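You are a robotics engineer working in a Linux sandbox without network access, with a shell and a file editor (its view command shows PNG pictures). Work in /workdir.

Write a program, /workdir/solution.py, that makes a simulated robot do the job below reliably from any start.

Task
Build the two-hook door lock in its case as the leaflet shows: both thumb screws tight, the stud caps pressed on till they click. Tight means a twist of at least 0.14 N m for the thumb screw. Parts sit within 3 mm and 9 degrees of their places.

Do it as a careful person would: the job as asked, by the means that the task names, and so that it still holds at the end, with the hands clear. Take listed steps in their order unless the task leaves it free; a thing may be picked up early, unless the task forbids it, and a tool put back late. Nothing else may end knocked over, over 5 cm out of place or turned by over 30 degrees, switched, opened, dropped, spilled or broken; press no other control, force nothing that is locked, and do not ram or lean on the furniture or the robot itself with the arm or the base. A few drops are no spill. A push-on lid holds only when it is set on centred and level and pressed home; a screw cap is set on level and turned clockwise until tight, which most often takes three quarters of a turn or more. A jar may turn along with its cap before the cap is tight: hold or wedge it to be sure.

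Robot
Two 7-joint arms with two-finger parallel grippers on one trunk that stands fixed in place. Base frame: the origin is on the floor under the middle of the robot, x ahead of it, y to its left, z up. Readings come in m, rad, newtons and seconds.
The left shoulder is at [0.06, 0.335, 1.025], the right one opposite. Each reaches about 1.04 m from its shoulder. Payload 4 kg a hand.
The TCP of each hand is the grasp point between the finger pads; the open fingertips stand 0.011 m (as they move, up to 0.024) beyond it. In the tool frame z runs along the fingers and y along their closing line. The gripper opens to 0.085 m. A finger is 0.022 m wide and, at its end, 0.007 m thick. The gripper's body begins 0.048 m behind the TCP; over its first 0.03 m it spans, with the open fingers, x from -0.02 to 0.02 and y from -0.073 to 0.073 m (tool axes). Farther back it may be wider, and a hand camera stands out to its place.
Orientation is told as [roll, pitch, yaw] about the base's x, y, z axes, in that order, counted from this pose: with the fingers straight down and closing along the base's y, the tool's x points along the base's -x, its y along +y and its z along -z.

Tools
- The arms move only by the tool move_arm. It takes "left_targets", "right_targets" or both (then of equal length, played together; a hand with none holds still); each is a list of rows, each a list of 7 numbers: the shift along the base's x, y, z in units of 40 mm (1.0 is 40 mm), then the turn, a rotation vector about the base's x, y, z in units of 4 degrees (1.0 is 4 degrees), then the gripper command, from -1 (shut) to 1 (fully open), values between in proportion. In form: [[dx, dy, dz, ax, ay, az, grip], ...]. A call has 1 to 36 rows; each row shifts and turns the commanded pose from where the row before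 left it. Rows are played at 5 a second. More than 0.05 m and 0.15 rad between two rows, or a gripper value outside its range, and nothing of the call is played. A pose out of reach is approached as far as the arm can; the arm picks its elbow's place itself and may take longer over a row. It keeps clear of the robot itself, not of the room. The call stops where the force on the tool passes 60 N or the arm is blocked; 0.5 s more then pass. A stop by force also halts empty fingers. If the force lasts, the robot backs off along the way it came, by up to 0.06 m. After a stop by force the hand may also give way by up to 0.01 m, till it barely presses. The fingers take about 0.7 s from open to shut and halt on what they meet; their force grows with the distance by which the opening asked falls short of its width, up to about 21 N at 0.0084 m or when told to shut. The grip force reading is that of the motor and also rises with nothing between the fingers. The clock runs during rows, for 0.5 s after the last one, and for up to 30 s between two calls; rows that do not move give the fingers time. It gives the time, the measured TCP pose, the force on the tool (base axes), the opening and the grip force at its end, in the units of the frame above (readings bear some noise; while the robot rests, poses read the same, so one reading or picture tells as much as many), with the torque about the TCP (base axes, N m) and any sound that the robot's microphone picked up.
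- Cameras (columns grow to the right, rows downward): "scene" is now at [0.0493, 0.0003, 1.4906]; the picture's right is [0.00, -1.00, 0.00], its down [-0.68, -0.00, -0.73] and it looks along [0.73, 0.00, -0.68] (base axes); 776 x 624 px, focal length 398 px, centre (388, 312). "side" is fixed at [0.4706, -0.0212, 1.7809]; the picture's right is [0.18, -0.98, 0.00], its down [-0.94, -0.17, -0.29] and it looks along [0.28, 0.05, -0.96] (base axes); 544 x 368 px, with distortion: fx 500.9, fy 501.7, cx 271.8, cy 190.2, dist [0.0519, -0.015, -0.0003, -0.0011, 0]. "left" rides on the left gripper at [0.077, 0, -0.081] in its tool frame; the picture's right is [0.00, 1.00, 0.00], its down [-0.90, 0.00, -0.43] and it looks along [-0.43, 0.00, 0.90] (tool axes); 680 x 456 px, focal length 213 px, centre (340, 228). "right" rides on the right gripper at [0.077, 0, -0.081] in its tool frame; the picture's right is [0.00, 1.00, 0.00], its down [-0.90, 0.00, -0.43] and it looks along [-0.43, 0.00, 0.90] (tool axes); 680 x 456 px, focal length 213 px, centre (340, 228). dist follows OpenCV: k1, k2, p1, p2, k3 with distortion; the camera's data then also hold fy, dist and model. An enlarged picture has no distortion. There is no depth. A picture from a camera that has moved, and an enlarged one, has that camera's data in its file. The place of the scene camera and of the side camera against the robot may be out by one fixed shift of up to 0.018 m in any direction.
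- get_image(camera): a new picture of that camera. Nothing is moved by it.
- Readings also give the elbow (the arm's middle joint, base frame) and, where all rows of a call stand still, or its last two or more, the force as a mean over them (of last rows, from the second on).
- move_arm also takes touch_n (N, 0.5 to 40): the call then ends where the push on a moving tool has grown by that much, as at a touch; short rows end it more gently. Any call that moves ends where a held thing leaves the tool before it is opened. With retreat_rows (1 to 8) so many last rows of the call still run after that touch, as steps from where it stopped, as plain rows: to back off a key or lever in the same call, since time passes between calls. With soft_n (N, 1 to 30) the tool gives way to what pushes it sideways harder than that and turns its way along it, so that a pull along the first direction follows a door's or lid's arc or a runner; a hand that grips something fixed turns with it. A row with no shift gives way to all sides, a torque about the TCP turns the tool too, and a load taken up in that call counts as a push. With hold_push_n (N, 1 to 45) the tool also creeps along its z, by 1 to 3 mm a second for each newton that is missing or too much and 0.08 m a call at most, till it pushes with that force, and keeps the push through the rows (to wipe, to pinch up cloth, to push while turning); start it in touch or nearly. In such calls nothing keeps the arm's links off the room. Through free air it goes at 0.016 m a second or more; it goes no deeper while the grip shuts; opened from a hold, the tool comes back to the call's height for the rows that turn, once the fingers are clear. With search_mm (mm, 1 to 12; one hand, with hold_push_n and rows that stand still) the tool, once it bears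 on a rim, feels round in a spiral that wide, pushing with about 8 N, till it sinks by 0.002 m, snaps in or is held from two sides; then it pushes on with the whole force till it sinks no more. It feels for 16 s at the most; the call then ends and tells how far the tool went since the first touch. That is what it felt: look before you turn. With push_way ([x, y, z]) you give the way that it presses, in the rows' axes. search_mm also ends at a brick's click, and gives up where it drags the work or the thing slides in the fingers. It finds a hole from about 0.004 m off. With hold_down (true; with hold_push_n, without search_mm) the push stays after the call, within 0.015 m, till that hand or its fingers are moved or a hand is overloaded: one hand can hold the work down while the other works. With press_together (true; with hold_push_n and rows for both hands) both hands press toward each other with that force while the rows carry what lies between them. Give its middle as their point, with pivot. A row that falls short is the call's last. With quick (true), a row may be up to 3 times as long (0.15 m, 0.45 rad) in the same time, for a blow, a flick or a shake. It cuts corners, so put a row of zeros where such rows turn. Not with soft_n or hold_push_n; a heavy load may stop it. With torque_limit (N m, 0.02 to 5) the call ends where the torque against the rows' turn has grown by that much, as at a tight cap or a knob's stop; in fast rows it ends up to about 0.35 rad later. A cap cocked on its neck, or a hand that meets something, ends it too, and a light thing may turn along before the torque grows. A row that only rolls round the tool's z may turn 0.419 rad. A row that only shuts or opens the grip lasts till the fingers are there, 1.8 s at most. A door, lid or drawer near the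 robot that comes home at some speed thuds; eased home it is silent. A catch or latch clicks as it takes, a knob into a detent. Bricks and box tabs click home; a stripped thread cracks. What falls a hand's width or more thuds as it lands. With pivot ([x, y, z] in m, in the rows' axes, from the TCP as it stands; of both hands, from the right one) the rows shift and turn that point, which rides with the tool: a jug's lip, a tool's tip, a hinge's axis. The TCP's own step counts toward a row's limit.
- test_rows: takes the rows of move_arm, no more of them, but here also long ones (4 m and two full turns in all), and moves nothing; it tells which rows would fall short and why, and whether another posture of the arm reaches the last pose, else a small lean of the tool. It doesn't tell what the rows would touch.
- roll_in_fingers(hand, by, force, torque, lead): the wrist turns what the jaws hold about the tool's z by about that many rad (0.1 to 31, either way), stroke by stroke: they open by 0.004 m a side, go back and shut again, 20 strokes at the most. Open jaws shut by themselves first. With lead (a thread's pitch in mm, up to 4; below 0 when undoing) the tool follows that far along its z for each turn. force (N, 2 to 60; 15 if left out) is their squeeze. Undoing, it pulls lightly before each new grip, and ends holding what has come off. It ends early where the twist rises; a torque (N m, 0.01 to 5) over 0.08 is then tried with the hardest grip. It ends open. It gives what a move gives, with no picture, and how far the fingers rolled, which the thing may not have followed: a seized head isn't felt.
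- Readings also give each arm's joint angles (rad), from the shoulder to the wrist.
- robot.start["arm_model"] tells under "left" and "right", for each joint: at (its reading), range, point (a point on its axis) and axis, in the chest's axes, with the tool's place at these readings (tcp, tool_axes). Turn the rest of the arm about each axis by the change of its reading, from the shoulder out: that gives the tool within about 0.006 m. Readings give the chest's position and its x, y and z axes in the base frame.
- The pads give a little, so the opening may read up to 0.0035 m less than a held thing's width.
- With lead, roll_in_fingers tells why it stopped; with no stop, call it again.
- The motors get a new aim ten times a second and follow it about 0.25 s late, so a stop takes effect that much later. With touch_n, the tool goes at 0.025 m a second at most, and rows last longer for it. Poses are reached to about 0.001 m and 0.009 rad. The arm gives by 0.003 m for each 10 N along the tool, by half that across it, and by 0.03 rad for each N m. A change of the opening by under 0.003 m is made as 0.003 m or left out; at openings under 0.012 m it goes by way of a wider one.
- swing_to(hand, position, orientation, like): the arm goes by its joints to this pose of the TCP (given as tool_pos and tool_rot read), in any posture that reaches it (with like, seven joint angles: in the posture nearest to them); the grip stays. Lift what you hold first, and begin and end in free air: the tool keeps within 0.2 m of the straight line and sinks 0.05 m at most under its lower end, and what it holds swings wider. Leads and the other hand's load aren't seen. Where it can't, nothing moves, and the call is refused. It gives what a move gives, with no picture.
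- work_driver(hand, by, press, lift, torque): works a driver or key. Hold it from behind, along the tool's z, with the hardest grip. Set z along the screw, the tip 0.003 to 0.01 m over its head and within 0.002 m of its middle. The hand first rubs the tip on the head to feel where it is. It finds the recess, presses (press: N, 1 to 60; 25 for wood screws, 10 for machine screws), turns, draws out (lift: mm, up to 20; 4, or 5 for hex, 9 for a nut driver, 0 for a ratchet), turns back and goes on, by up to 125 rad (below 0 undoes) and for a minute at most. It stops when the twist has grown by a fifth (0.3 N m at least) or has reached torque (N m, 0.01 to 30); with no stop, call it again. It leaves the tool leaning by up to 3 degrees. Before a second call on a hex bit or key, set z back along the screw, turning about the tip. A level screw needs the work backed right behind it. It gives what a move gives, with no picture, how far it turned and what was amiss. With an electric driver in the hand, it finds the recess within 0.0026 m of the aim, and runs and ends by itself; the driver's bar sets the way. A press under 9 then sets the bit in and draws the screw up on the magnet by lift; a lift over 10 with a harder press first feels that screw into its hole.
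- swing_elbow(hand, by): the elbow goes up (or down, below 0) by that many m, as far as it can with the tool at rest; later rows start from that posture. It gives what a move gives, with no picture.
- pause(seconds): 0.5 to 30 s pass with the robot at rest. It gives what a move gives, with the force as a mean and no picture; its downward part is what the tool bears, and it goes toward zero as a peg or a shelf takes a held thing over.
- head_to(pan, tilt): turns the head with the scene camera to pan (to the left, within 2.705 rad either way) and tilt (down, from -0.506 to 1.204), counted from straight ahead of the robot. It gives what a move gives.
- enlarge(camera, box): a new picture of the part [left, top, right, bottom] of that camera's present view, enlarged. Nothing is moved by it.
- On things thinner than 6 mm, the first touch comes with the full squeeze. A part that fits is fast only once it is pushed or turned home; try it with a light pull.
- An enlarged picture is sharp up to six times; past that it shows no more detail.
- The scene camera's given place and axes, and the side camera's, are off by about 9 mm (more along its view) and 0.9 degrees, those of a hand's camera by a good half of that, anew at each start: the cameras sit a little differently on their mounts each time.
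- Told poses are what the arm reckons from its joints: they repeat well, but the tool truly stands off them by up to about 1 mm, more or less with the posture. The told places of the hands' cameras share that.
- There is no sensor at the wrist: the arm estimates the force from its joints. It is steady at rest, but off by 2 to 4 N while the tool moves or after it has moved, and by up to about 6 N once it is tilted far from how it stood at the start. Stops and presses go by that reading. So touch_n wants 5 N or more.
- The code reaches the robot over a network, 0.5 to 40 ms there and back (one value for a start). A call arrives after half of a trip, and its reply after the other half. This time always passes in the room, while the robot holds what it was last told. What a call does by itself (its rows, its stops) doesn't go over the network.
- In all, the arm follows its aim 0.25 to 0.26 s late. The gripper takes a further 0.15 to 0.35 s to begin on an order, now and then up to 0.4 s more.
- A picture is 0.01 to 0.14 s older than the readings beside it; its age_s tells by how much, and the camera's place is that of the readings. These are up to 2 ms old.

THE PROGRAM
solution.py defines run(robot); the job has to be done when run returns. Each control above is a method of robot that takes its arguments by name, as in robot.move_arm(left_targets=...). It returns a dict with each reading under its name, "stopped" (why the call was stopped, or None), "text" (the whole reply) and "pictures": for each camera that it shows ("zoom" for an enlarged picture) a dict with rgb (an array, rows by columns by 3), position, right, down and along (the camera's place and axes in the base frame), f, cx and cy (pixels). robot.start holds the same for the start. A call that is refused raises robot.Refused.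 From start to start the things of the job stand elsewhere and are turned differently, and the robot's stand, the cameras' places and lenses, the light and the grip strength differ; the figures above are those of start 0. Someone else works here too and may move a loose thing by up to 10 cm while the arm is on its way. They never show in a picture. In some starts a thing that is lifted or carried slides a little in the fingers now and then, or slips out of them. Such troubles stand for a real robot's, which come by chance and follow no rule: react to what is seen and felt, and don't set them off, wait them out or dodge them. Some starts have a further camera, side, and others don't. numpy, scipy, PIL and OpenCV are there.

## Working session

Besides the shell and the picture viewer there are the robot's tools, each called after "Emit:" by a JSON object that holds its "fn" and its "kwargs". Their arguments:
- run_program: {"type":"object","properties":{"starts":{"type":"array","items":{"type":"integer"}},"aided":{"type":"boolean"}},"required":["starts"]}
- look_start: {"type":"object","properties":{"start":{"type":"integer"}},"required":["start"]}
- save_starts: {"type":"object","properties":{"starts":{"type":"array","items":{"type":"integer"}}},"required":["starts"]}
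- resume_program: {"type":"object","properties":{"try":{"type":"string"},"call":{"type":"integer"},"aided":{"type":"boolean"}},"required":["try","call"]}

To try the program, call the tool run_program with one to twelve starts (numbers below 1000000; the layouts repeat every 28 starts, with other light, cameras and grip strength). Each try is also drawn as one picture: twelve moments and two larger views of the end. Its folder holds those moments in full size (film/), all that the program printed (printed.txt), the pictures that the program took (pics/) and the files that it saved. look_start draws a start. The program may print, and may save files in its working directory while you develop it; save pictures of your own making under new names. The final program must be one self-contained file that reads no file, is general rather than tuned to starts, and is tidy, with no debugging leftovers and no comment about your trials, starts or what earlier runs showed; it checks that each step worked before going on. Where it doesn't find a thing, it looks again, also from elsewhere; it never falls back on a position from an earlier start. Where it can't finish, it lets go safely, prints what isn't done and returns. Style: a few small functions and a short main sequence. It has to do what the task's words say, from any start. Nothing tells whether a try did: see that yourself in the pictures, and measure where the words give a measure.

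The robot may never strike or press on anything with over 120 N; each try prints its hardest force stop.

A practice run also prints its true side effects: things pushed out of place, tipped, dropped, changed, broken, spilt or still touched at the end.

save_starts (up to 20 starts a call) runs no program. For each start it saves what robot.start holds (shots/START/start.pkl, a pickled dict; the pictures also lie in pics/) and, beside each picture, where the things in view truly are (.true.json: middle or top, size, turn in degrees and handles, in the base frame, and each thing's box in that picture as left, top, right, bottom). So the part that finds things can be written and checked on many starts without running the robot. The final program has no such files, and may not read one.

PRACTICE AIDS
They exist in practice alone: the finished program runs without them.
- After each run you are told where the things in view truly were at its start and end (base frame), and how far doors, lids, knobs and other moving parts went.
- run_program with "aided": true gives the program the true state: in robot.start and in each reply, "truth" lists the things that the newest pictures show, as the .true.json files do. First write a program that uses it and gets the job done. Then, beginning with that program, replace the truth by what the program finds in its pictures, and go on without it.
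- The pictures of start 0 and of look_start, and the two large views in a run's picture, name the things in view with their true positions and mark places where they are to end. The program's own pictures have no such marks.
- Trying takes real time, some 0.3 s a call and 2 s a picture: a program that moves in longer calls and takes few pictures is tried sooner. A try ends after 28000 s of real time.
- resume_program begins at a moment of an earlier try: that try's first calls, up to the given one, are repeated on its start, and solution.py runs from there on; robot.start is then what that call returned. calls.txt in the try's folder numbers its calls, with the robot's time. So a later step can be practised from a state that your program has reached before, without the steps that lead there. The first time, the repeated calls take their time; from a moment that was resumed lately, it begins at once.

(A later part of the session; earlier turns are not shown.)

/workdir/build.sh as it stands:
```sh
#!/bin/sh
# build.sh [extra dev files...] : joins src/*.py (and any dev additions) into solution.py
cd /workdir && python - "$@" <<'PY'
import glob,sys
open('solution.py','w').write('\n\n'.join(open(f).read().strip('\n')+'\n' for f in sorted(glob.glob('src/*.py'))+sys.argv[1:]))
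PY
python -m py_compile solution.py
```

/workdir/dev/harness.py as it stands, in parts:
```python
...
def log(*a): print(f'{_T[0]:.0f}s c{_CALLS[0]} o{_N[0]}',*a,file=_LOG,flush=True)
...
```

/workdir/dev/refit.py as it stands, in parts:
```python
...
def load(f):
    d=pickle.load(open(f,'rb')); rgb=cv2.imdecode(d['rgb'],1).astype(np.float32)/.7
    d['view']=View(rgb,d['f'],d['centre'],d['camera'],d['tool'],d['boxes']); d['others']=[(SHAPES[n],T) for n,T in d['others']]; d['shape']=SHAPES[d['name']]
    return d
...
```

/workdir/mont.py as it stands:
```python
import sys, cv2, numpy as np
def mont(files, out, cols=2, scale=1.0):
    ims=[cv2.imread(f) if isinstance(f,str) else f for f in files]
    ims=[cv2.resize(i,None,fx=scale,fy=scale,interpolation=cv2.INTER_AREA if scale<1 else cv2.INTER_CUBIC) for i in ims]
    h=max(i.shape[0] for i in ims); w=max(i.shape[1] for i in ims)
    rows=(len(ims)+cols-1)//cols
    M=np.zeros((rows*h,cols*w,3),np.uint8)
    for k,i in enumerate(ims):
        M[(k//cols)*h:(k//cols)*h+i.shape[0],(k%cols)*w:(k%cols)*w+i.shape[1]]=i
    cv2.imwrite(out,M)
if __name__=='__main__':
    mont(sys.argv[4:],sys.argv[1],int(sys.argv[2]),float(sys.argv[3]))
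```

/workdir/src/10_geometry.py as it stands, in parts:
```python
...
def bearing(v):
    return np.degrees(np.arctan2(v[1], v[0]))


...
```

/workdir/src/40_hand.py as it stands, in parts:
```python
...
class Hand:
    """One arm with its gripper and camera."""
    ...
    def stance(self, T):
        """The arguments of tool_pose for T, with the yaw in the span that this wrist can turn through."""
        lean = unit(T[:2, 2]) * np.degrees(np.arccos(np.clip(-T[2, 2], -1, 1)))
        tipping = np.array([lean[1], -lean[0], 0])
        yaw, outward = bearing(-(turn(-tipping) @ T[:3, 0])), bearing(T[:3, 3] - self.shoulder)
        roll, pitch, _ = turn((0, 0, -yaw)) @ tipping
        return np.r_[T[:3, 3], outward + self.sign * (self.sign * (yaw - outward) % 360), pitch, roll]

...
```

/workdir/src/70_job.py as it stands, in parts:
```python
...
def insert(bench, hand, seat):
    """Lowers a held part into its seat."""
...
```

View /workdir/tmp/m.png

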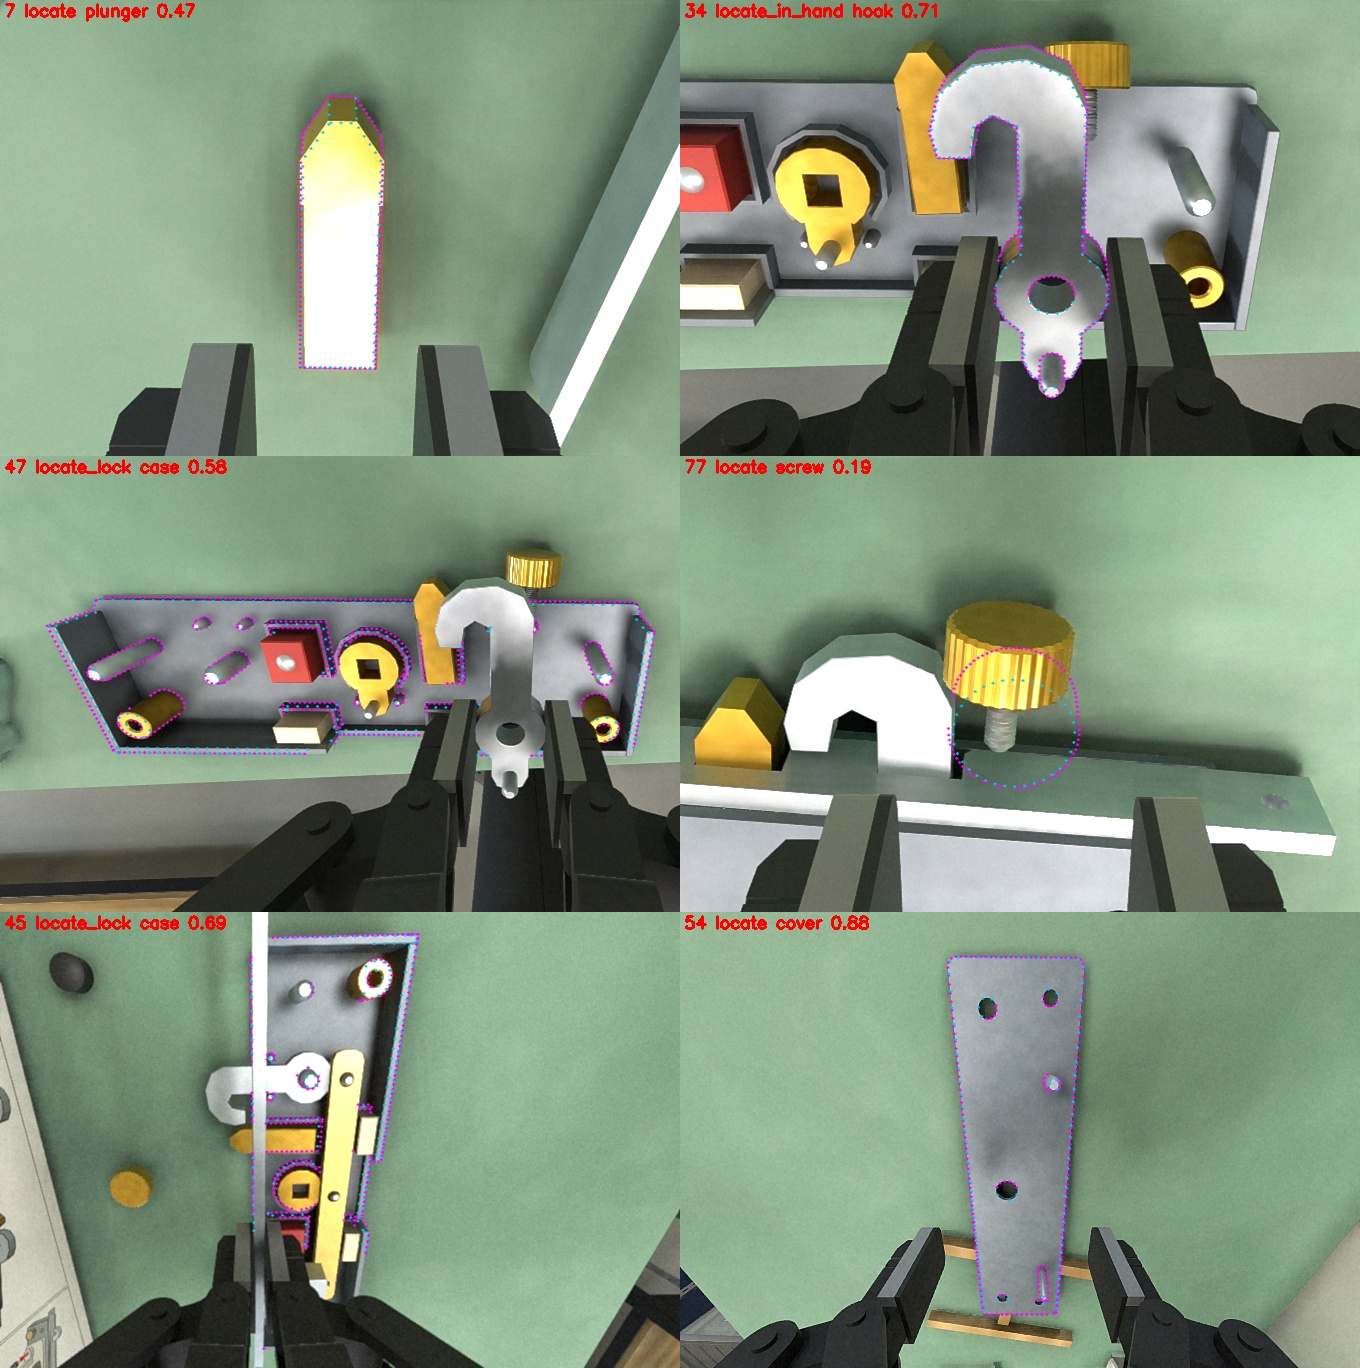

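```bash
cd /workdir && cat > dev/ck.py <<'E'
import sys,pickle; sys.path.insert(0,'/workdir/dev')
from lib import *
for f in sys.argv[1:]:
    d=pickle.load(open(f,'rb')); print(f,[round(h['level'],1) for h in d['hands']])
    print('; '.join(f"{t['kind']} {t['pose'][:3,3].round().astype(int).tolist()} {bearing(t['pose'][:3,0]):.0f}" for t in d['things'] if t['seat'] is None or t['kind']=='case'))
E
ls runs/012_start1/ck* | head -3; python dev/ck.py $(ls runs/012_start1/ck* | head -2); sed -n '/o43 .*picked/,/o47 TROUBLE/p' runs/012_start2/log.txt | grep -v keys | cut -c1-150; grep -A8 "PICK cover" runs/012_start2/log.txt | head -9 | cut -c1-150; python mont.py tmp/m.png 2 1 runs/012_start1/film/00* runs/012_start1/o006.jpg runs/012_start1/o009.jpg runs/012_start2/o044.jpg
```

```text
runs/012_start1/ck_0039.pkl
runs/012_start1/ck_0094.pkl
runs/012_start1/ck_0122.pkl
runs/012_start1/ck_0039.pkl [0.0, 0.0]
cover [785, 232, 750] -89; case [690, -90, 740] -86; hook [634, 91, 740] 36; hook [519, 240, 740] 54; plunger [674, 376, 740] 137; hub [721, 98, 740] -179; cylinder [779, -34, 740] 144; screw [618, -62, 740] 0; detent [647, 203, 740] 116; screw [736, -274, 740] -0; guide [808, 46, 740] 85; guide [600, 9, 740] 170; cap [761, -106, 740] 0; cap [597, -123, 740] -0; bar [708, 230, 749] 92; backplate [755, -462, 740] -1; stand [786, -306, 740] 90; spindle [787, -357, 744] 90; handle [644, -323, 740] 96; lever [545, -362, 740] 51; faceplate [530, -99, 740] -99; rack [760, 231, 740] 92
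runs/012_start1/ck_0094.pkl [0.0, 0.0]
cover [785, 232, 750] -89; case [550, 50, 740] 90; hook [634, 91, 740] 36; hook [519, 240, 740] 54; plunger [674, 376, 740] 137; hub [721, 98, 740] -179; cylinder [779, -34, 740] 144; screw [618, -62, 740] 0; detent [647, 203, 740] 116; screw [736, -274, 740] -0; guide [808, 46, 740] 85; guide [570, 340, 740] 0; cap [761, -106, 740] 0; cap [597, -123, 740] -0; bar [708, 230, 749] 92; backplate [755, -462, 740] -1; stand [786, -306, 740] 90; spindle [787, -357, 744] 90; handle [644, -323, 740] 96; lever [545, -362, 740] 51; faceplate [690, 360, 740] 30; rack [760, 231, 740] 92
506s c252 o43   picked right 4 open 3.6 cost 1.4 stance [ 518. -128.  805.  -92.   -0.    0.] goal [ 712.2 -143.1  743. ] [ 0.   0.  89.5]
519s c256 o44    fit locate_in_hand faceplate 0.73 [-0.2  1.2  0.   0.2  0.2 -0. ]
519s c256 o44    and locate_in_hand faceplate 0.78 [-0.2  1.2  0.5  1.9  0.3 -0.1]
519s c257 o45    fit locate_lock case 0.69 [-0.6  0.4 -0.5  0.2  0.1  0.1]
527s c263 o45    trimmed faceplate [-0.63  0.02 29.5  -0.36  0.08  0.02] [ 0.4  0.1 -1. ]
530s c264 o45    touch faceplate [ 0.01  0.08 13.83 -0.25  0.19  0.02] [ 1.8 -0.5 -0.1]
532s c265 o45    press faceplate [-0.07 -0.73 13.16 -0.48  0.25 -0.09] [-0.1 -1.9 10.2]
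548s c266 o45   text: move_arm the right tool went since the first touch: [-0.0018, -0.0025, -0.0006]
548s c266 o45    search faceplate [-3.    1.18 12.67 -0.42  0.36  0.71] [2.9 1.9 6.6]
551s c269 o46    fit locate_in_hand faceplate 0.68 [-0.1  0.2  0.1  0.   0.3  0.3]
551s c269 o46    and locate_in_hand faceplate 0.77 [-0.1  2.9 -0.8  6.8  0.2  0.2]
551s c270 o47    fit locate_lock case 0.72 [ 0.1  0.1  0.7  0.   0.  -0.1]
552s c271 o47    trimmed faceplate [-0.15  0.09 29.87  0.04 -0.01 -0.05] [ 0.   0.6 -1.1]
555s c272 o47    touch faceplate [-0.14  0.49 12.07  0.04  0.4  -0.1 ] [0.3 1.2 0. ]
557s c273 o47    press faceplate [ 0.06 -0.83 11.6  -0.18  0.11 -0.25] [-1.   0.3 10.2]
574s c274 o47   text: move_arm the right tool went since the first touch: [-0.0004, -0.0008, -0.0004]
574s c274 o47    search faceplate [-0.61 -0.73 10.84 -0.35 -0.   -0.8 ] [4.  3.2 4.7]
574s c274 o47 TROUBLE the faceplate does not go in
692s c339 o53 PICK cover [755.7 199.1 748.2] [ -3.6  -1.9 -88.4]
716s c346 o54    fit locate cover 0.88 [-2.1  0.8 -1.3  0.3  0.   0.1]
735s c351 o54 TROUBLE the fingers did not close on the cover
738s c353 o54   text: move_arm stopped in row 3 (left hand): the held thing left the tool; the commanded pose is now the measured one
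738s c353 o54 TROUBLE the left arm was stopped
760s c378 o54 CHECKPOINT 378 lock 10
760s c378 o54 PICK cover [752.3 199.  747.8] [ -2.1  -2.7 -89.2]
776s c383 o55    fit locate cover 0.88 [-1.7  1.5 -0.7 -0.2  0.5 -0.1]
781s c386 o55 TROUBLE the fingers did not close on the cover
```

View /workdir/tmp/m.png

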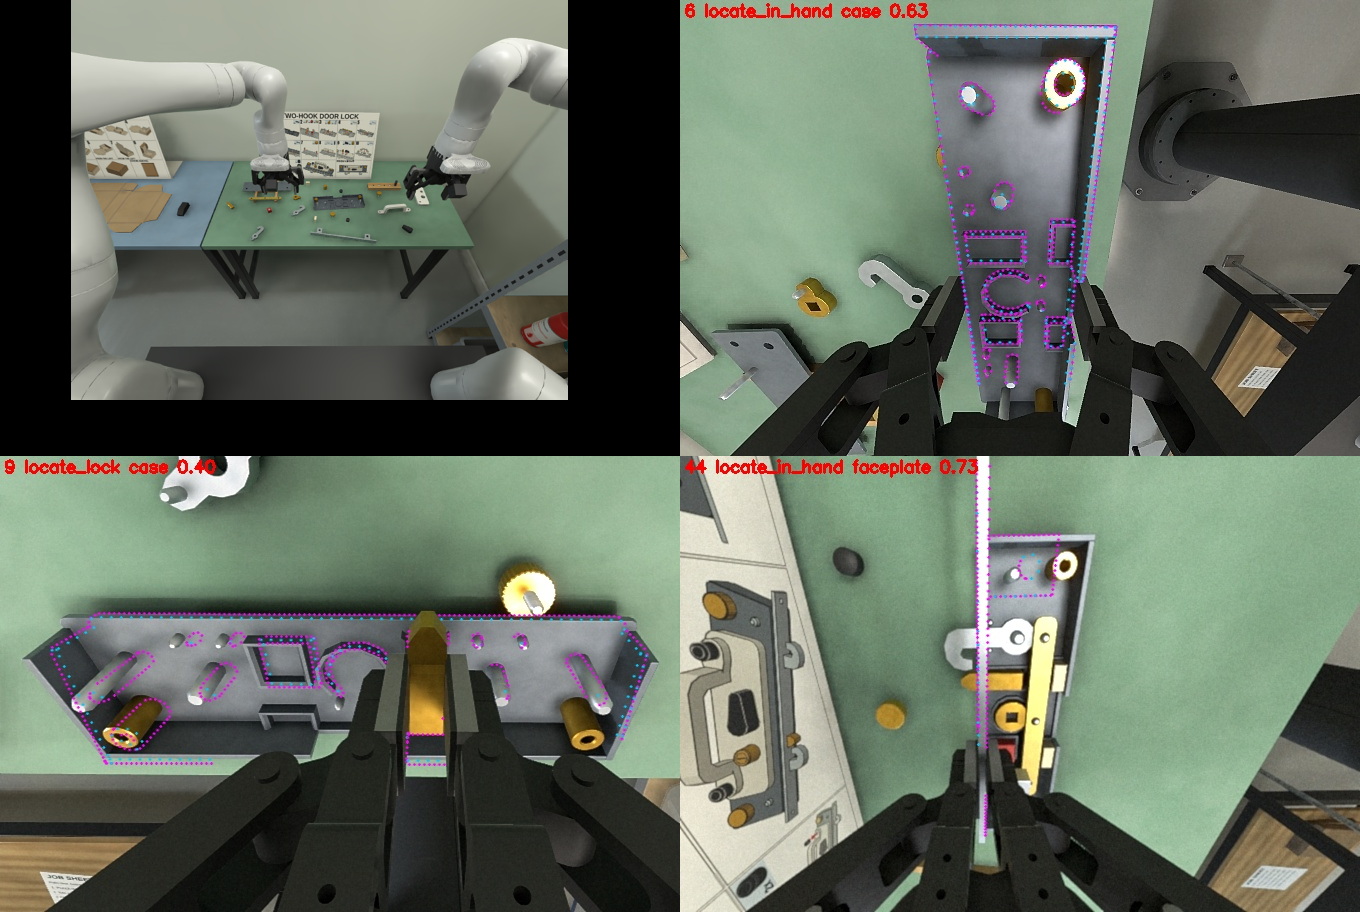

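```bash
cd /workdir && head -16 runs/012_start1/log.txt | cut -c1-170; python - <<'E'
import cv2,glob
from mont import mont
fs=sorted(glob.glob('runs/012_start1/pics/*zoom.png'))
print(len(fs), fs[22:30])
mont(['runs/012_start1/o001.jpg','runs/012_start1/o003.jpg','runs/012_start1/o005.jpg',cv2.resize(cv2.imread(sorted(glob.glob('runs/012_start1/film/01*'))[0])[120:290,150:400],None,fx=2.68,fy=2.68)],'tmp/m.png',2,.8)
E
ls runs/012_start1/film
```

```text
8s c1 o0   ELBOW [0.2042, 0.4171, 1.41] [0.2303, -0.511, 1.3641]
55s c39 o0 CHECKPOINT 39 lock 0
55s c39 o0 PICK guide [599.9   8.9 740. ] [  0.    0.  169.8]
80s c44 o1    fit locate guide 0.78 [0.5 0.5 0.2 0.  0.  1.3]
89s c50 o1   picked left 18 open 18.0 cost 2.9 stance [600.   9. 801.  81.   0.   0.] goal [570. 340. 740.] [0. 0. 0.]
101s c54 o2    fit locate_in_hand guide 0.86 [-0.4 -0.8  0.   0.  -0.   0.3]
101s c54 o2    and locate_in_hand guide 0.84 [-0.3 -1.4 -0.9  0.6 -0.   0.4]
108s c58 o2 PICK faceplate [529.6 -99.1 740. ] [ -0.   -0.  -98.8]
120s c62 o3    fit locate faceplate 0.93 [-0.3  0.8  0.1  0.   0.   0.1]
127s c67 o3   picked left 4 open 3.6 cost 6.1 stance [512. -95. 802.  81.   0.  -0.] goal [690. 360. 740.] [ 0.  0. 30.]
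137s c71 o4    fit locate_in_hand faceplate 0.87 [-0.2 -0.1 -0.  -0.   0.   0. ]
137s c71 o4    and locate_in_hand faceplate 0.87 [ 0.4  0.3 -4.2  1.2 -1.9  0.1]
144s c75 o4 PICK case [689.8 -90.3 740. ] [  0.    0.  -85.6]
159s c82 o5    fit locate case 0.67 [-0.1  0.8 -0.1  0.   0.   0. ]
165s c86 o5   picked right 62 open 62.0 cost 3.8 stance [690. -89. 794. -86.   0.   0.] goal [550.  50. 740.] [ 0.  0. 90.]
179s c90 o6    fit locate_in_hand case 0.63 [ 0.1  0.4  0.1  0.1 -0.1 -0. ]
147 ['runs/012_start1/pics/054_zoom.png', 'runs/012_start1/pics/066_zoom.png', 'runs/012_start1/pics/076_zoom.png', 'runs/012_start1/pics/087_zoom.png', 'runs/012_start1/pics/101_zoom.png', 'runs/012_start1/pics/110_zoom.png', 'runs/012_start1/pics/123_zoom.png', 'runs/012_start1/pics/130_zoom.png']
00_0s.png
01_39s.png
02_98s.png
03_133s.png
04_198s.png
05_274s.png
06_378s.png
07_521s.png
08_732s.png
09_855s.png
10_1029s.png
11_1167s.png
```

View /workdir/tmp/m.png

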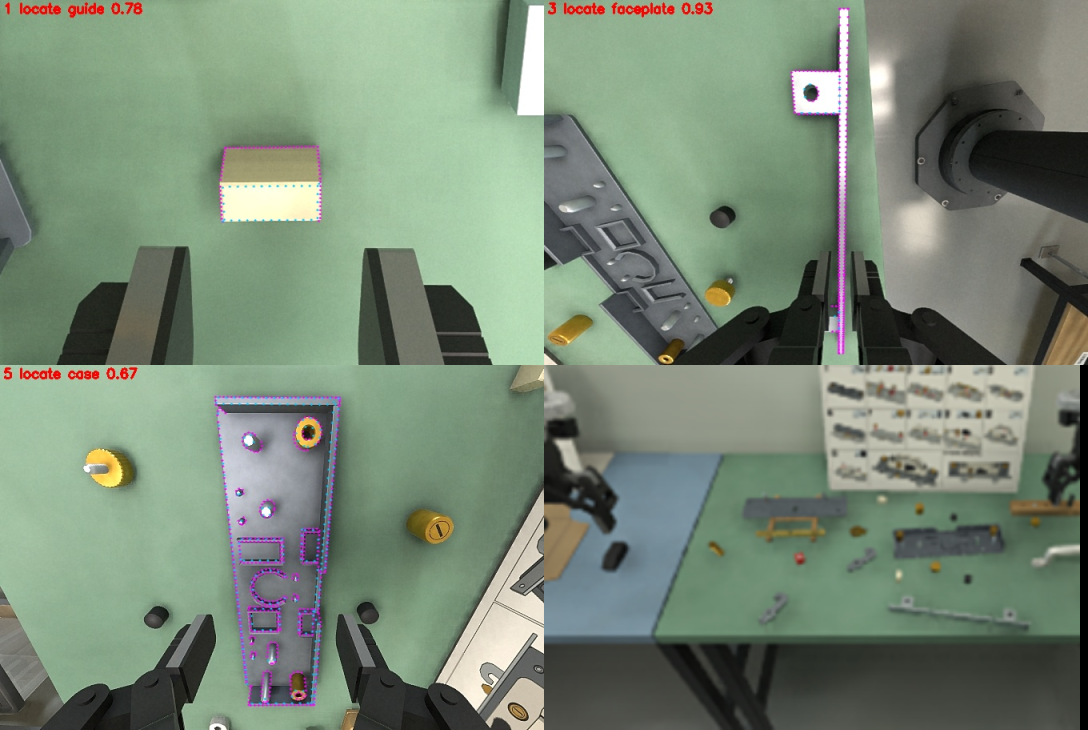

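```bash
cd /workdir && sed -n 66,82p runs/012_start1/calls.txt | tr '\n' ';'; cat > dev/spy.py <<'E'
_call0=Hand.call
def _spy(self,control,**a):
    r=_call0(self,control,**a)
    if r['time_s']>122:
        p=self.robot._r.enlarge(camera='scene',box=[330,270,620,400])['pictures']['zoom']['rgb'][:,:,::-1].copy()
        cv2.putText(p,f"{r['time_s']} {control} {self.side}",(4,20),0,.7,(0,0,255),2); cv2.imwrite(f'spy{_CALLS[0]:03d}.jpg',p)
        log('spy',control,self.side,self.stance(self.tool).round(),r[self.side+'_joint angles'])
    if r['time_s']>158: raise RuntimeError
    return r
Hand.call=_spy
E
./build.sh dev/harness.py dev/spy.py
```

```text
66 125.5 s move_arm;67 127.1 s move_arm;68 128.4 s move_arm;69 132.5 s swing_to;70 136.7 s move_arm;71 136.7 s enlarge;72 138.3 s move_arm;73 140.6 s move_arm;74 141.7 s move_arm;75 143.5 s move_arm;76 145.2 s move_arm;77 147.9 s swing_to;78 150.4 s move_arm;79 151.6 s move_arm;80 154.9 s swing_to;81 158.6 s move_arm;82 158.6 s enlarge;
```

Emit:
{"fn": "resume_program", "kwargs": {"try": "012_start1", "call": 39}}

```text
start 1: the program crashed; ended at 55 s after 0 calls; force stops 0; side effects: none; picture: runs/013_start1/film.png
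truly, at the start (base frame, m): lock case middle [0.689, -0.089, 0.754], turned -86.0 degrees; lock hook middle [0.532, 0.236, 0.748], turned 54.0 degrees; guide block middle [0.808, 0.047, 0.748], turned 85.0 degrees; lock hook middle [0.645, 0.084, 0.748], turned 36.0 degrees; guide block middle [0.6, 0.009, 0.748], turned -9.0 degrees; drive hub middle [0.721, 0.093, 0.748], turned -179.0 degrees; strike plunger middle [0.673, 0.375, 0.745], turned 137.0 degrees; detent block middle [0.646, 0.204, 0.747], turned 115.0 degrees; drive bar middle [0.707, 0.23, 0.753], turned -88.0 degrees; faceplate middle [0.524, -0.097, 0.749], turned -99.0 degrees; lock cover middle [0.784, 0.232, 0.764], turned -88.0 degrees; square spindle middle [0.785, -0.355, 0.765], turned -90.0 degrees; backplate middle [0.754, -0.459, 0.744], turned -1.0 degrees; key cylinder middle [0.779, -0.034, 0.751], turned 39.0 degrees; thumb lever middle [0.552, -0.352, 0.748], turned 51.0 degrees; pull handle middle [0.644, -0.321, 0.761], turned -84.0 degrees
truly, at the end (base frame, m): lock case middle [0.689, -0.089, 0.754], turned -86.0 degrees; lock hook middle [0.532, 0.236, 0.748], turned 54.0 degrees; guide block middle [0.808, 0.047, 0.748], turned 85.0 degrees; lock hook middle [0.645, 0.084, 0.748], turned 36.0 degrees; guide block middle [0.6, 0.009, 0.748], turned -9.0 degrees; drive hub middle [0.721, 0.093, 0.748], turned -179.0 degrees; strike plunger middle [0.673, 0.375, 0.745], turned 137.0 degrees; detent block middle [0.646, 0.204, 0.747], turned 115.0 degrees; drive bar middle [0.707, 0.23, 0.753], turned -88.0 degrees; faceplate middle [0.524, -0.097, 0.749], turned -99.0 degrees; lock cover middle [0.784, 0.232, 0.764], turned -88.0 degrees; square spindle middle [0.785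, -0.355, 0.765], turned -90.0 degrees; backplate middle [0.754, -0.459, 0.744], turned -1.0 degrees; key cylinder middle [0.779, -0.034, 0.751], turned 39.0 degrees; thumb lever middle [0.552, -0.352, 0.748], turned 51.0 degrees; pull handle middle [0.644, -0.321, 0.761], turned -84.0 degrees
no checkpoint at 55.0
```

```bash
cd /workdir; ls; ls src dev runs; wc -l src/*.py; cat build.sh
```

```text
__pycache__
build.sh
dev
mont.py
pics
runs
shots
solution.py
src
start0
tmp
dev:
ba.py
ck.py
ex1.py
ex2.py
ex3.py
ex4.py
ex5.py
ex6.py
ex7.py
exlib.py
found.pkl
harness.py
he.py
he0.pkl
he1.pkl
lg.sh
lib.py
meas.py
mounts.pkl
pm.py
rect.py
refit.py
rig.py
rigfit.py
show.py
spy.py
sv.py
t_bias.py
t_cal.py
t_cal2.py
t_cyl.py
t_plan.py
t_rs.py
t_rs2.py
t_sc.py
t_sv.py

runs:
002_start0
003_start0
004_start0
005_start0
005_start1
005_start2
005_start3
006_start0
006_start1
006_start2
006_start3
007_start0
007_start1
007_start10
007_start13
007_start2
007_start3
007_start4
007_start5
007_start6
007_start7
007_start8
007_start9
008_start0
009_start3
009_start4
010_start1
010_start2
010_start3
010_start4
011_start3
012_start1
012_start2
012_start3
012_start4
013_start1

src:
00_head.py
10_geometry.py
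20_parts.py
22_kinds.py
25_gripper.py
30_vision.py
35_survey.py
40_hand.py
50_plan.py
60_bench.py
70_job.py
   14 src/00_head.py
  167 src/10_geometry.py
  100 src/20_parts.py
   87 src/22_kinds.py
   34 src/25_gripper.py
  192 src/30_vision.py
  199 src/35_survey.py
  173 src/40_hand.py
  153 src/50_plan.py
  186 src/60_bench.py
  110 src/70_job.py
 1415 total
#!/bin/sh
# build.sh [extra dev files...] : joins src/*.py (and any dev additions) into solution.py
cd /workdir && python - "$@" <<'PY'
import glob,sys
open('solution.py','w').write('\n\n'.join(open(f).read().strip('\n')+'\n' for f in sorted(glob.glob('src/*.py'))+sys.argv[1:]))
PY
python -m py_compile solution.py
```

```bash
cd /workdir; cat src/00_head.py src/10_geometry.py src/20_parts.py
```

```text
"""Builds the two-hook door lock. Lengths are in mm and angles in degrees unless a name says otherwise."""
import itertools
from dataclasses import dataclass
from functools import cache, cached_property

import cv2
import numpy as np
from numpy.linalg import inv, norm
from scipy import ndimage
from scipy.optimize import linear_sum_assignment
from scipy.spatial.distance import cdist
from scipy.spatial.transform import Rotation

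VOXEL = 0.5
# ---------------------------------------------------------------- poses and solids

def pose(xyz=(0, 0, 0), yaw=0.0, rot=None):
    """A 4 x 4 pose from a place and either a yaw or a rotation matrix."""
    T = np.eye(4)
    T[:3, :3] = turn((0, 0, yaw)) if rot is None else rot
    T[:3, 3] = xyz
    return T


def turn(vector):
    return Rotation.from_rotvec(np.array(vector, float), degrees=True).as_matrix()


def turn_vector(rot):
    return Rotation.from_matrix(rot[:3, :3]).as_rotvec(degrees=True)


def apply(T, points):
    return np.asarray(points, float) @ T[:3, :3].T + T[:3, 3]


def nudge(T, step):
    """T shifted by step[:3] and turned about its own origin by step[3:]."""
    return pose(T[:3, 3] + step[:3], rot=turn(step[3:]) @ T[:3, :3])


def offset(T, origin):
    """The step that nudges origin to T."""
    return np.r_[T[:3, 3] - origin[:3, 3], turn_vector(T[:3, :3] @ origin[:3, :3].T)]


def freedom(T, shifts, turns, frame=None):
    """The likely nudges of T as columns: shifts along and turns about the axes of a frame (the base's, at T)."""
    frame = pose(T[:3, 3]) if frame is None else frame
    axes, arm = frame[:3, :3], T[:3, 3] - frame[:3, 3]
    swing = np.radians(np.cross(axes.T, arm).T)
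    return np.block([[axes, swing], [np.zeros((3, 3)), axes]]) * np.r_[shifts, turns]


def unit(v):
    return v / np.maximum(norm(v, axis=-1, keepdims=True), 1e-9)


def heading(degrees):
    return np.array([np.cos(np.radians(degrees)), np.sin(np.radians(degrees))])


def bearing(v):
    return np.degrees(np.arctan2(v[1], v[0]))


def circle(r, x=0.0, y=0.0, corners=28):
    return heading(np.arange(corners) * 360 / corners).T * r + (x, y)


def rectangle(x0, x1, y0, y1, r=0.0):
    (x0, x1), (y0, y1) = sorted((x0, x1)), sorted((y0, y1))
    corners = np.array([(x1 - r, y1 - r), (x0 + r, y1 - r), (x0 + r, y0 + r), (x1 - r, y0 + r)])
    if not r:
        return corners
    return np.array([c + r * heading(90 * k + a) for k, c in enumerate(corners) for a in (0, 30, 60, 90)])


def mirrored(half):
    """A whole outline from its half at x >= 0."""
    return np.array(list(half) + [(-x, y) for x, y in half[::-1] if x])


def box_crossing(low, high, points, way):
    """How far along its way each point's ray enters and leaves a box."""
    cuts = np.stack([(low - points) / (way + 1e-9), (high - points) / (way + 1e-9)])
    return np.maximum(cuts.min(0).max(-1), 0.5), cuts.max(0).min(-1)


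class Solid:
    """An outline drawn out from low to high along an axis, whose place in the outline z then takes.

    top and foot are (height, inset) of a taper at that end; a hole takes material away."""

    def __init__(self, outline, low, high, top=None, foot=None, hole=False, along="z"):
        outline = np.array(outline, float)
        x, y = outline.T
        if (np.sum(x * np.roll(y, -1) - y * np.roll(x, -1)) < 0) != hole:
            outline = outline[::-1]
        outward = unit(np.roll(outline, -1, 0) - outline)[:, ::-1] * (1, -1)
        before = np.roll(outward, 1, 0)
        mitre = (outward + before) / (1 + np.sum(outward * before, 1))[:, None]
        levels = [(low, foot[1]), (low + foot[0], 0)] if foot else [(low, 0)]
        levels += [(high - top[0], 0), (high, top[1])] if top else [(high, 0)]
        self.rings = np.array([np.c_[outline - mitre * inset, np.full(len(x), z)] for z, inset in levels])
        self.hole, self.axes = hole, {"x": [2, 1, 0], "y": [0, 2, 1], "z": [0, 1, 2]}[along]

    def edges(self):
        """The edges as (start, end, normal of one face, normal of the other); of a hole, only its upper rim."""
        here, ahead = self.rings, np.roll(self.rings, -1, 1)
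        sides = unit(np.cross(ahead[:-1] - here[:-1], here[1:] - here[:-1]))
        cap = np.broadcast_to((0.0, 0.0, 1.0), here[:1].shape)
        faces = np.concatenate([-cap, sides, cap])
        around = np.stack([here, ahead, faces[:-1], faces[1:]], 2)
        upright = np.stack([here[:-1], here[1:], sides, np.roll(sides, 1, 1)], 2)
        edges = around[-1] if self.hole else np.concatenate([around, upright])
        return edges.reshape(-1, 4, 3)[..., self.axes]

    def draw(self, mask, project):
        """Draws the solid's silhouette into a mask."""
        rings = np.round(project(self.rings[..., self.axes]) * 16).astype(np.int32)
        walls = np.stack([rings[0], np.roll(rings[0], 1, 0), np.roll(rings[-1], 1, 0), rings[-1]], 1)
        for face in (*rings, *walls):
            cv2.fillPoly(mask, [face], 1, shift=4)

    def stamp(self, filled, corner):
        """Draws the solid into a voxel grid."""
        grid = filled.transpose(self.axes)
        rings = (self.rings - corner[self.axes]) / VOXEL
        heights = rings[:, 0, 2]
        for k in range(max(0, round(heights[0]) - self.hole), min(grid.shape[2], round(heights[-1]) + 1 + self.hole)):
            at = np.interp(k, heights, np.arange(len(rings)))
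            below = min(int(at), len(rings) - 2)
            outline = rings[below] + (at - below) * (rings[below + 1] - rings[below])
            mask = np.zeros(grid.shape[:2], np.uint8)
            cv2.fillPoly(mask, [np.round(outline[:, 1::-1] * 16).astype(np.int32)], 1, shift=4)
            grid[:, :, k][mask > 0] = not self.hole


class Shape:
    """A rigid body made of solids, with its edges, its inside and points on its skin."""

    def __init__(self, *solids):
        self.solids = solids
        self.edges = np.concatenate([s.edges() for s in solids])
        one, other = self.edges[:, 2], self.edges[:, 3]
        self.sharp = (np.sum(one * other, 1) < 0.6) | (np.maximum(one[:, 2], other[:, 2]) > 0.999)
        self.low, self.high = self.edges[:, 0].min(0), self.edges[:, 0].max(0)
        self.middle, self.radius = (self.low + self.high) / 2, norm(self.high - self.low) / 2
        self.corner = self.low - 2 * VOXEL
        self.corners = np.array(list(itertools.product(*zip(self.low, self.high))))

    @cached_property
    def filled(self):
        grid = np.zeros(np.ceil((self.high - self.corner) / VOXEL).astype(int) + 3, bool)
        for solid in self.solids:
            solid.stamp(grid, self.corner)
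        return grid

    @cached_property
    def core(self):
        return ndimage.binary_erosion(self.filled)

    @cached_property
    def skin(self):
        cells = np.argwhere(self.filled & ~self.core)
        cells = cells[np.random.default_rng(0).permutation(len(cells))]
        points = cells[np.unique(cells // 4, axis=0, return_index=True)[1]] * VOXEL + self.corner
        return np.clip(points, self.low, self.high)

    def hides(self, points, eye):
        """Which of the points lie behind this body as seen from the eye (all in its frame)."""
        way = unit(eye - points)
        enter, leave = box_crossing(self.low, self.high, points, way)
        hidden = np.zeros(len(points), bool)
        crossing = np.flatnonzero(leave > enter)
        if len(crossing):
            steps = np.linspace(enter[crossing], leave[crossing], int(min(70, (leave - enter).max() / 0.7)) + 2)
            cells = np.round((points[crossing] + steps[..., None] * way[crossing] - self.corner) / VOXEL).astype(int)
            hidden[crossing] = self.core[cells[..., 0], cells[..., 1], cells[..., 2]].any(0)
        return hidden
# ---------------------------------------------------------------- the shapes of the parts

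BEVEL = (0.3, 0.3)
BOTH = (-1, 1)
STAND_HOLES = (-50, 0, 50)


def pin(r, x, y, low, high, taper=(3.0, 1.2)):
    return Solid(circle(r, x, y), low, high, top=taper)


def bore(r, x, y, low, high):
    return Solid(circle(r, x, y), low, high, hole=True)


def block(x0, x1, y0, y1, low, high, r=0.0, **kind):
    return Solid(rectangle(x0, x1, y0, y1, r), low, high, **kind)


def case_shape():
    ring = heading(np.linspace(129, 411, 12)).T
    solids = [block(-110, 110, -31, 31, 0, 3, r=4, top=BEVEL), block(-20, 20, 28, 31, 0, 7.5, top=BEVEL),
              block(18, 40, -22.3, 1.3, 3, 6), block(19.6, 38.4, -20.7, -0.3, 3, 6, hole=True),
              block(-37.4, -20.6, -25, 4.3, 3, 6), block(-35.8, -22.2, -25, 2.7, 3, 6, hole=True),
              Solid(np.r_[14.8 * ring, 13.4 * ring[::-1]] + (0, -5), 3, 6)]
    for s in BOTH:
        solids += [block(20 * s, 110 * s, 28, 31, 0, 21, top=BEVEL), block(107 * s, 110 * s, -26.5, 31, 0, 21, top=BEVEL),
                   block(20.3 * s, 43.7 * s, 16.7, 28, 3, 6), block(21.9 * s, 42.1 * s, 18.3, 27.5, 3, 6, hole=True),
                   pin(6.5, 96 * s, 17, 3, 21, (0.5, 0.5)), bore(2.8, 96 * s, 17, 9, 21),
                   pin(3.5, 92 * s, -11, 3, 29), pin(4, 58 * s, -5, 3, 19.5)]
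        solids += [pin(2, x * s, y, 3, 9, (2.5, 1)) for x, y in ((8.7, 13), (49.3, -22), (66.7, -22))]
    return Shape(*solids)


CRANK = [(6, 9.6), (6, 17), (4.2, 21.2), (0, 23)]


def hook_shape():
    boss = mirrored([(6, -9.6), (9.2, -6.3), (11, -2.3), (11, 2.3), (9.2, 6.3)] + CRANK)
    claw = [(-6, -38), (-2.9, -44), (4.1, -47), (13, -46), (19, -41), (21, -34), (20, -29.1), (14.1, -29.1),
            (13, -35), (10, -37), (6, -35)]
    return Shape(Solid(list(boss) + claw, 0, 9, top=BEVEL), bore(4.5, 0, 0, 0, 9), pin(2.5, 0, 17, 9, 17))


def hub_shape():
    disc = [(2, -11.8), (5.8, -10.5), (9, -7.9), (11.1, -4.4), (11.9, -0.5), (11.4, 3.4), (9.7, 6.9), (7, 9.5)]
    return Shape(Solid(mirrored(disc + CRANK), 0, 9, top=BEVEL), block(-4.65, 4.65, -4.65, 4.65, 0, 9, hole=True),
                 pin(2.5, 0, 17, 9, 17))


def faceplate_shape():
    outline = [(125, 0), (125, 18), (-125, 18), (-125, 0)]
    for x, height in ((-58, 10), (-29, 12), (58, 10)):
        outline += [(x - 7, 0), (x - 7, height), (x + 7, height), (x + 7, 0)]
    solids = [Solid(outline, -20, -16, along="y")]
    for s in BOTH:
        solids += [block(82 * s, 102 * s, -16, 10, 0, 12), bore(4.05, 92 * s, 0, 0, 12)]
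    return Shape(*solids)


def cover_shape():
    solids = [block(-110, 110, -29, 29, 0, 3, r=4, top=BEVEL), bore(6.5, 0, -7, 0, 3)]
    for s in BOTH:
        solids += [bore(3.3, 96 * s, 15, 0, 3), bore(4.1, 92 * s, -13, 0, 3), pin(3, 62 * s, 16, 3, 28, (3, 1))]
    return Shape(*solids)


def backplate_shape():
    return Shape(block(-76, 76, -24, 24, 0, 9, r=9, top=(0.5, 0.5)), bore(6.5, 0, -10, 0, 9), bore(9, -32, -8, 0, 9),
                 bore(3.55, -62, 13, 0, 9), bore(3.55, 62, 13, 0, 9))


def handle_shape():
    arch = mirrored([(34, 41.8), (42, 38.2), (46, 30), (47, 0), (36.3, 0), (34, 25), (29.2, 29.6)])
    foot = mirrored([(7.2, 44.3), (9, 54), (9, 62), (7.8, 66.5), (4.5, 69.8), (0, 71)])[:, ::-1]
    solids = [Solid(arch, -7, 7, top=(1, 1), foot=(1, 1), along="y")]
    for s in BOTH:
        solids += [Solid(foot * (s, 1), 0, 8, top=(0.5, 0.5)), bore(3.55, 62 * s, 0, 0, 8)]
    return Shape(*solids)


def lever_shape():
    half = [(0, -9.5), (4.7, -8.2), (8.2, -4.7), (9.5, 0), (8.1, 5.1), (5, 28), (2.4, 31)]
    return Shape(Solid(mirrored(half)[:, ::-1], 0, 16, top=(0.6, 0.6)))


SHAPES = {
    "case": case_shape(), "hook": hook_shape(), "hub": hub_shape(), "faceplate": faceplate_shape(),
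    "cover": cover_shape(), "backplate": backplate_shape(), "handle": handle_shape(), "lever": lever_shape(),
    "plunger": Shape(Solid(mirrored([(2, -21), (6, -15), (6, 21)]), 0, 11, top=BEVEL)),
    "detent": Shape(block(-8, 8, -9, 9, 0, 13.5, top=(0.5, 0.5), foot=(0.5, 0.5))),
    "guide": Shape(block(-9, 9, -4, 4, 0, 15.8, top=(0.5, 0.5), foot=(0.5, 0.5))),
    "bar": Shape(block(-70, 70, -6.5, 6.5, 0, 6, r=4.5, top=BEVEL), *(bore(3.35, x, 0, 0, 6) for x in (-58, 0, 58))),
    "screw": Shape(Solid(circle(9.9), 11.5, 22, top=(0.7, 0.7), foot=(0.7, 0.7)), Solid(circle(3), 0, 11.5, foot=(2, 1))),
    "spindle": Shape(block(-4, 4, -4, 4, 0, 43, top=(2, 1.5))),
    "cylinder": Shape(Solid(circle(8.5), 0, 22, top=(0.7, 0.7), foot=(1.5, 1)), block(-0.7, 0.7, -4, 4, 21, 22, hole=True)),
    "cap": Shape(Solid(circle(7), 0, 10.2)),
    "rack": Shape(block(-40, 40, -5, 5, 0, 4), block(40, 50, -65, 65, 0, 10), block(-50, -40, -65, 65, 0, 10)),
    "stand": Shape(block(-75, 75, -16, 16, 0, 18.5, r=3, top=(0.5, 0.5)), *(bore(3.1, x, 0, 4, 18.5) for x in STAND_HOLES)),
}
```

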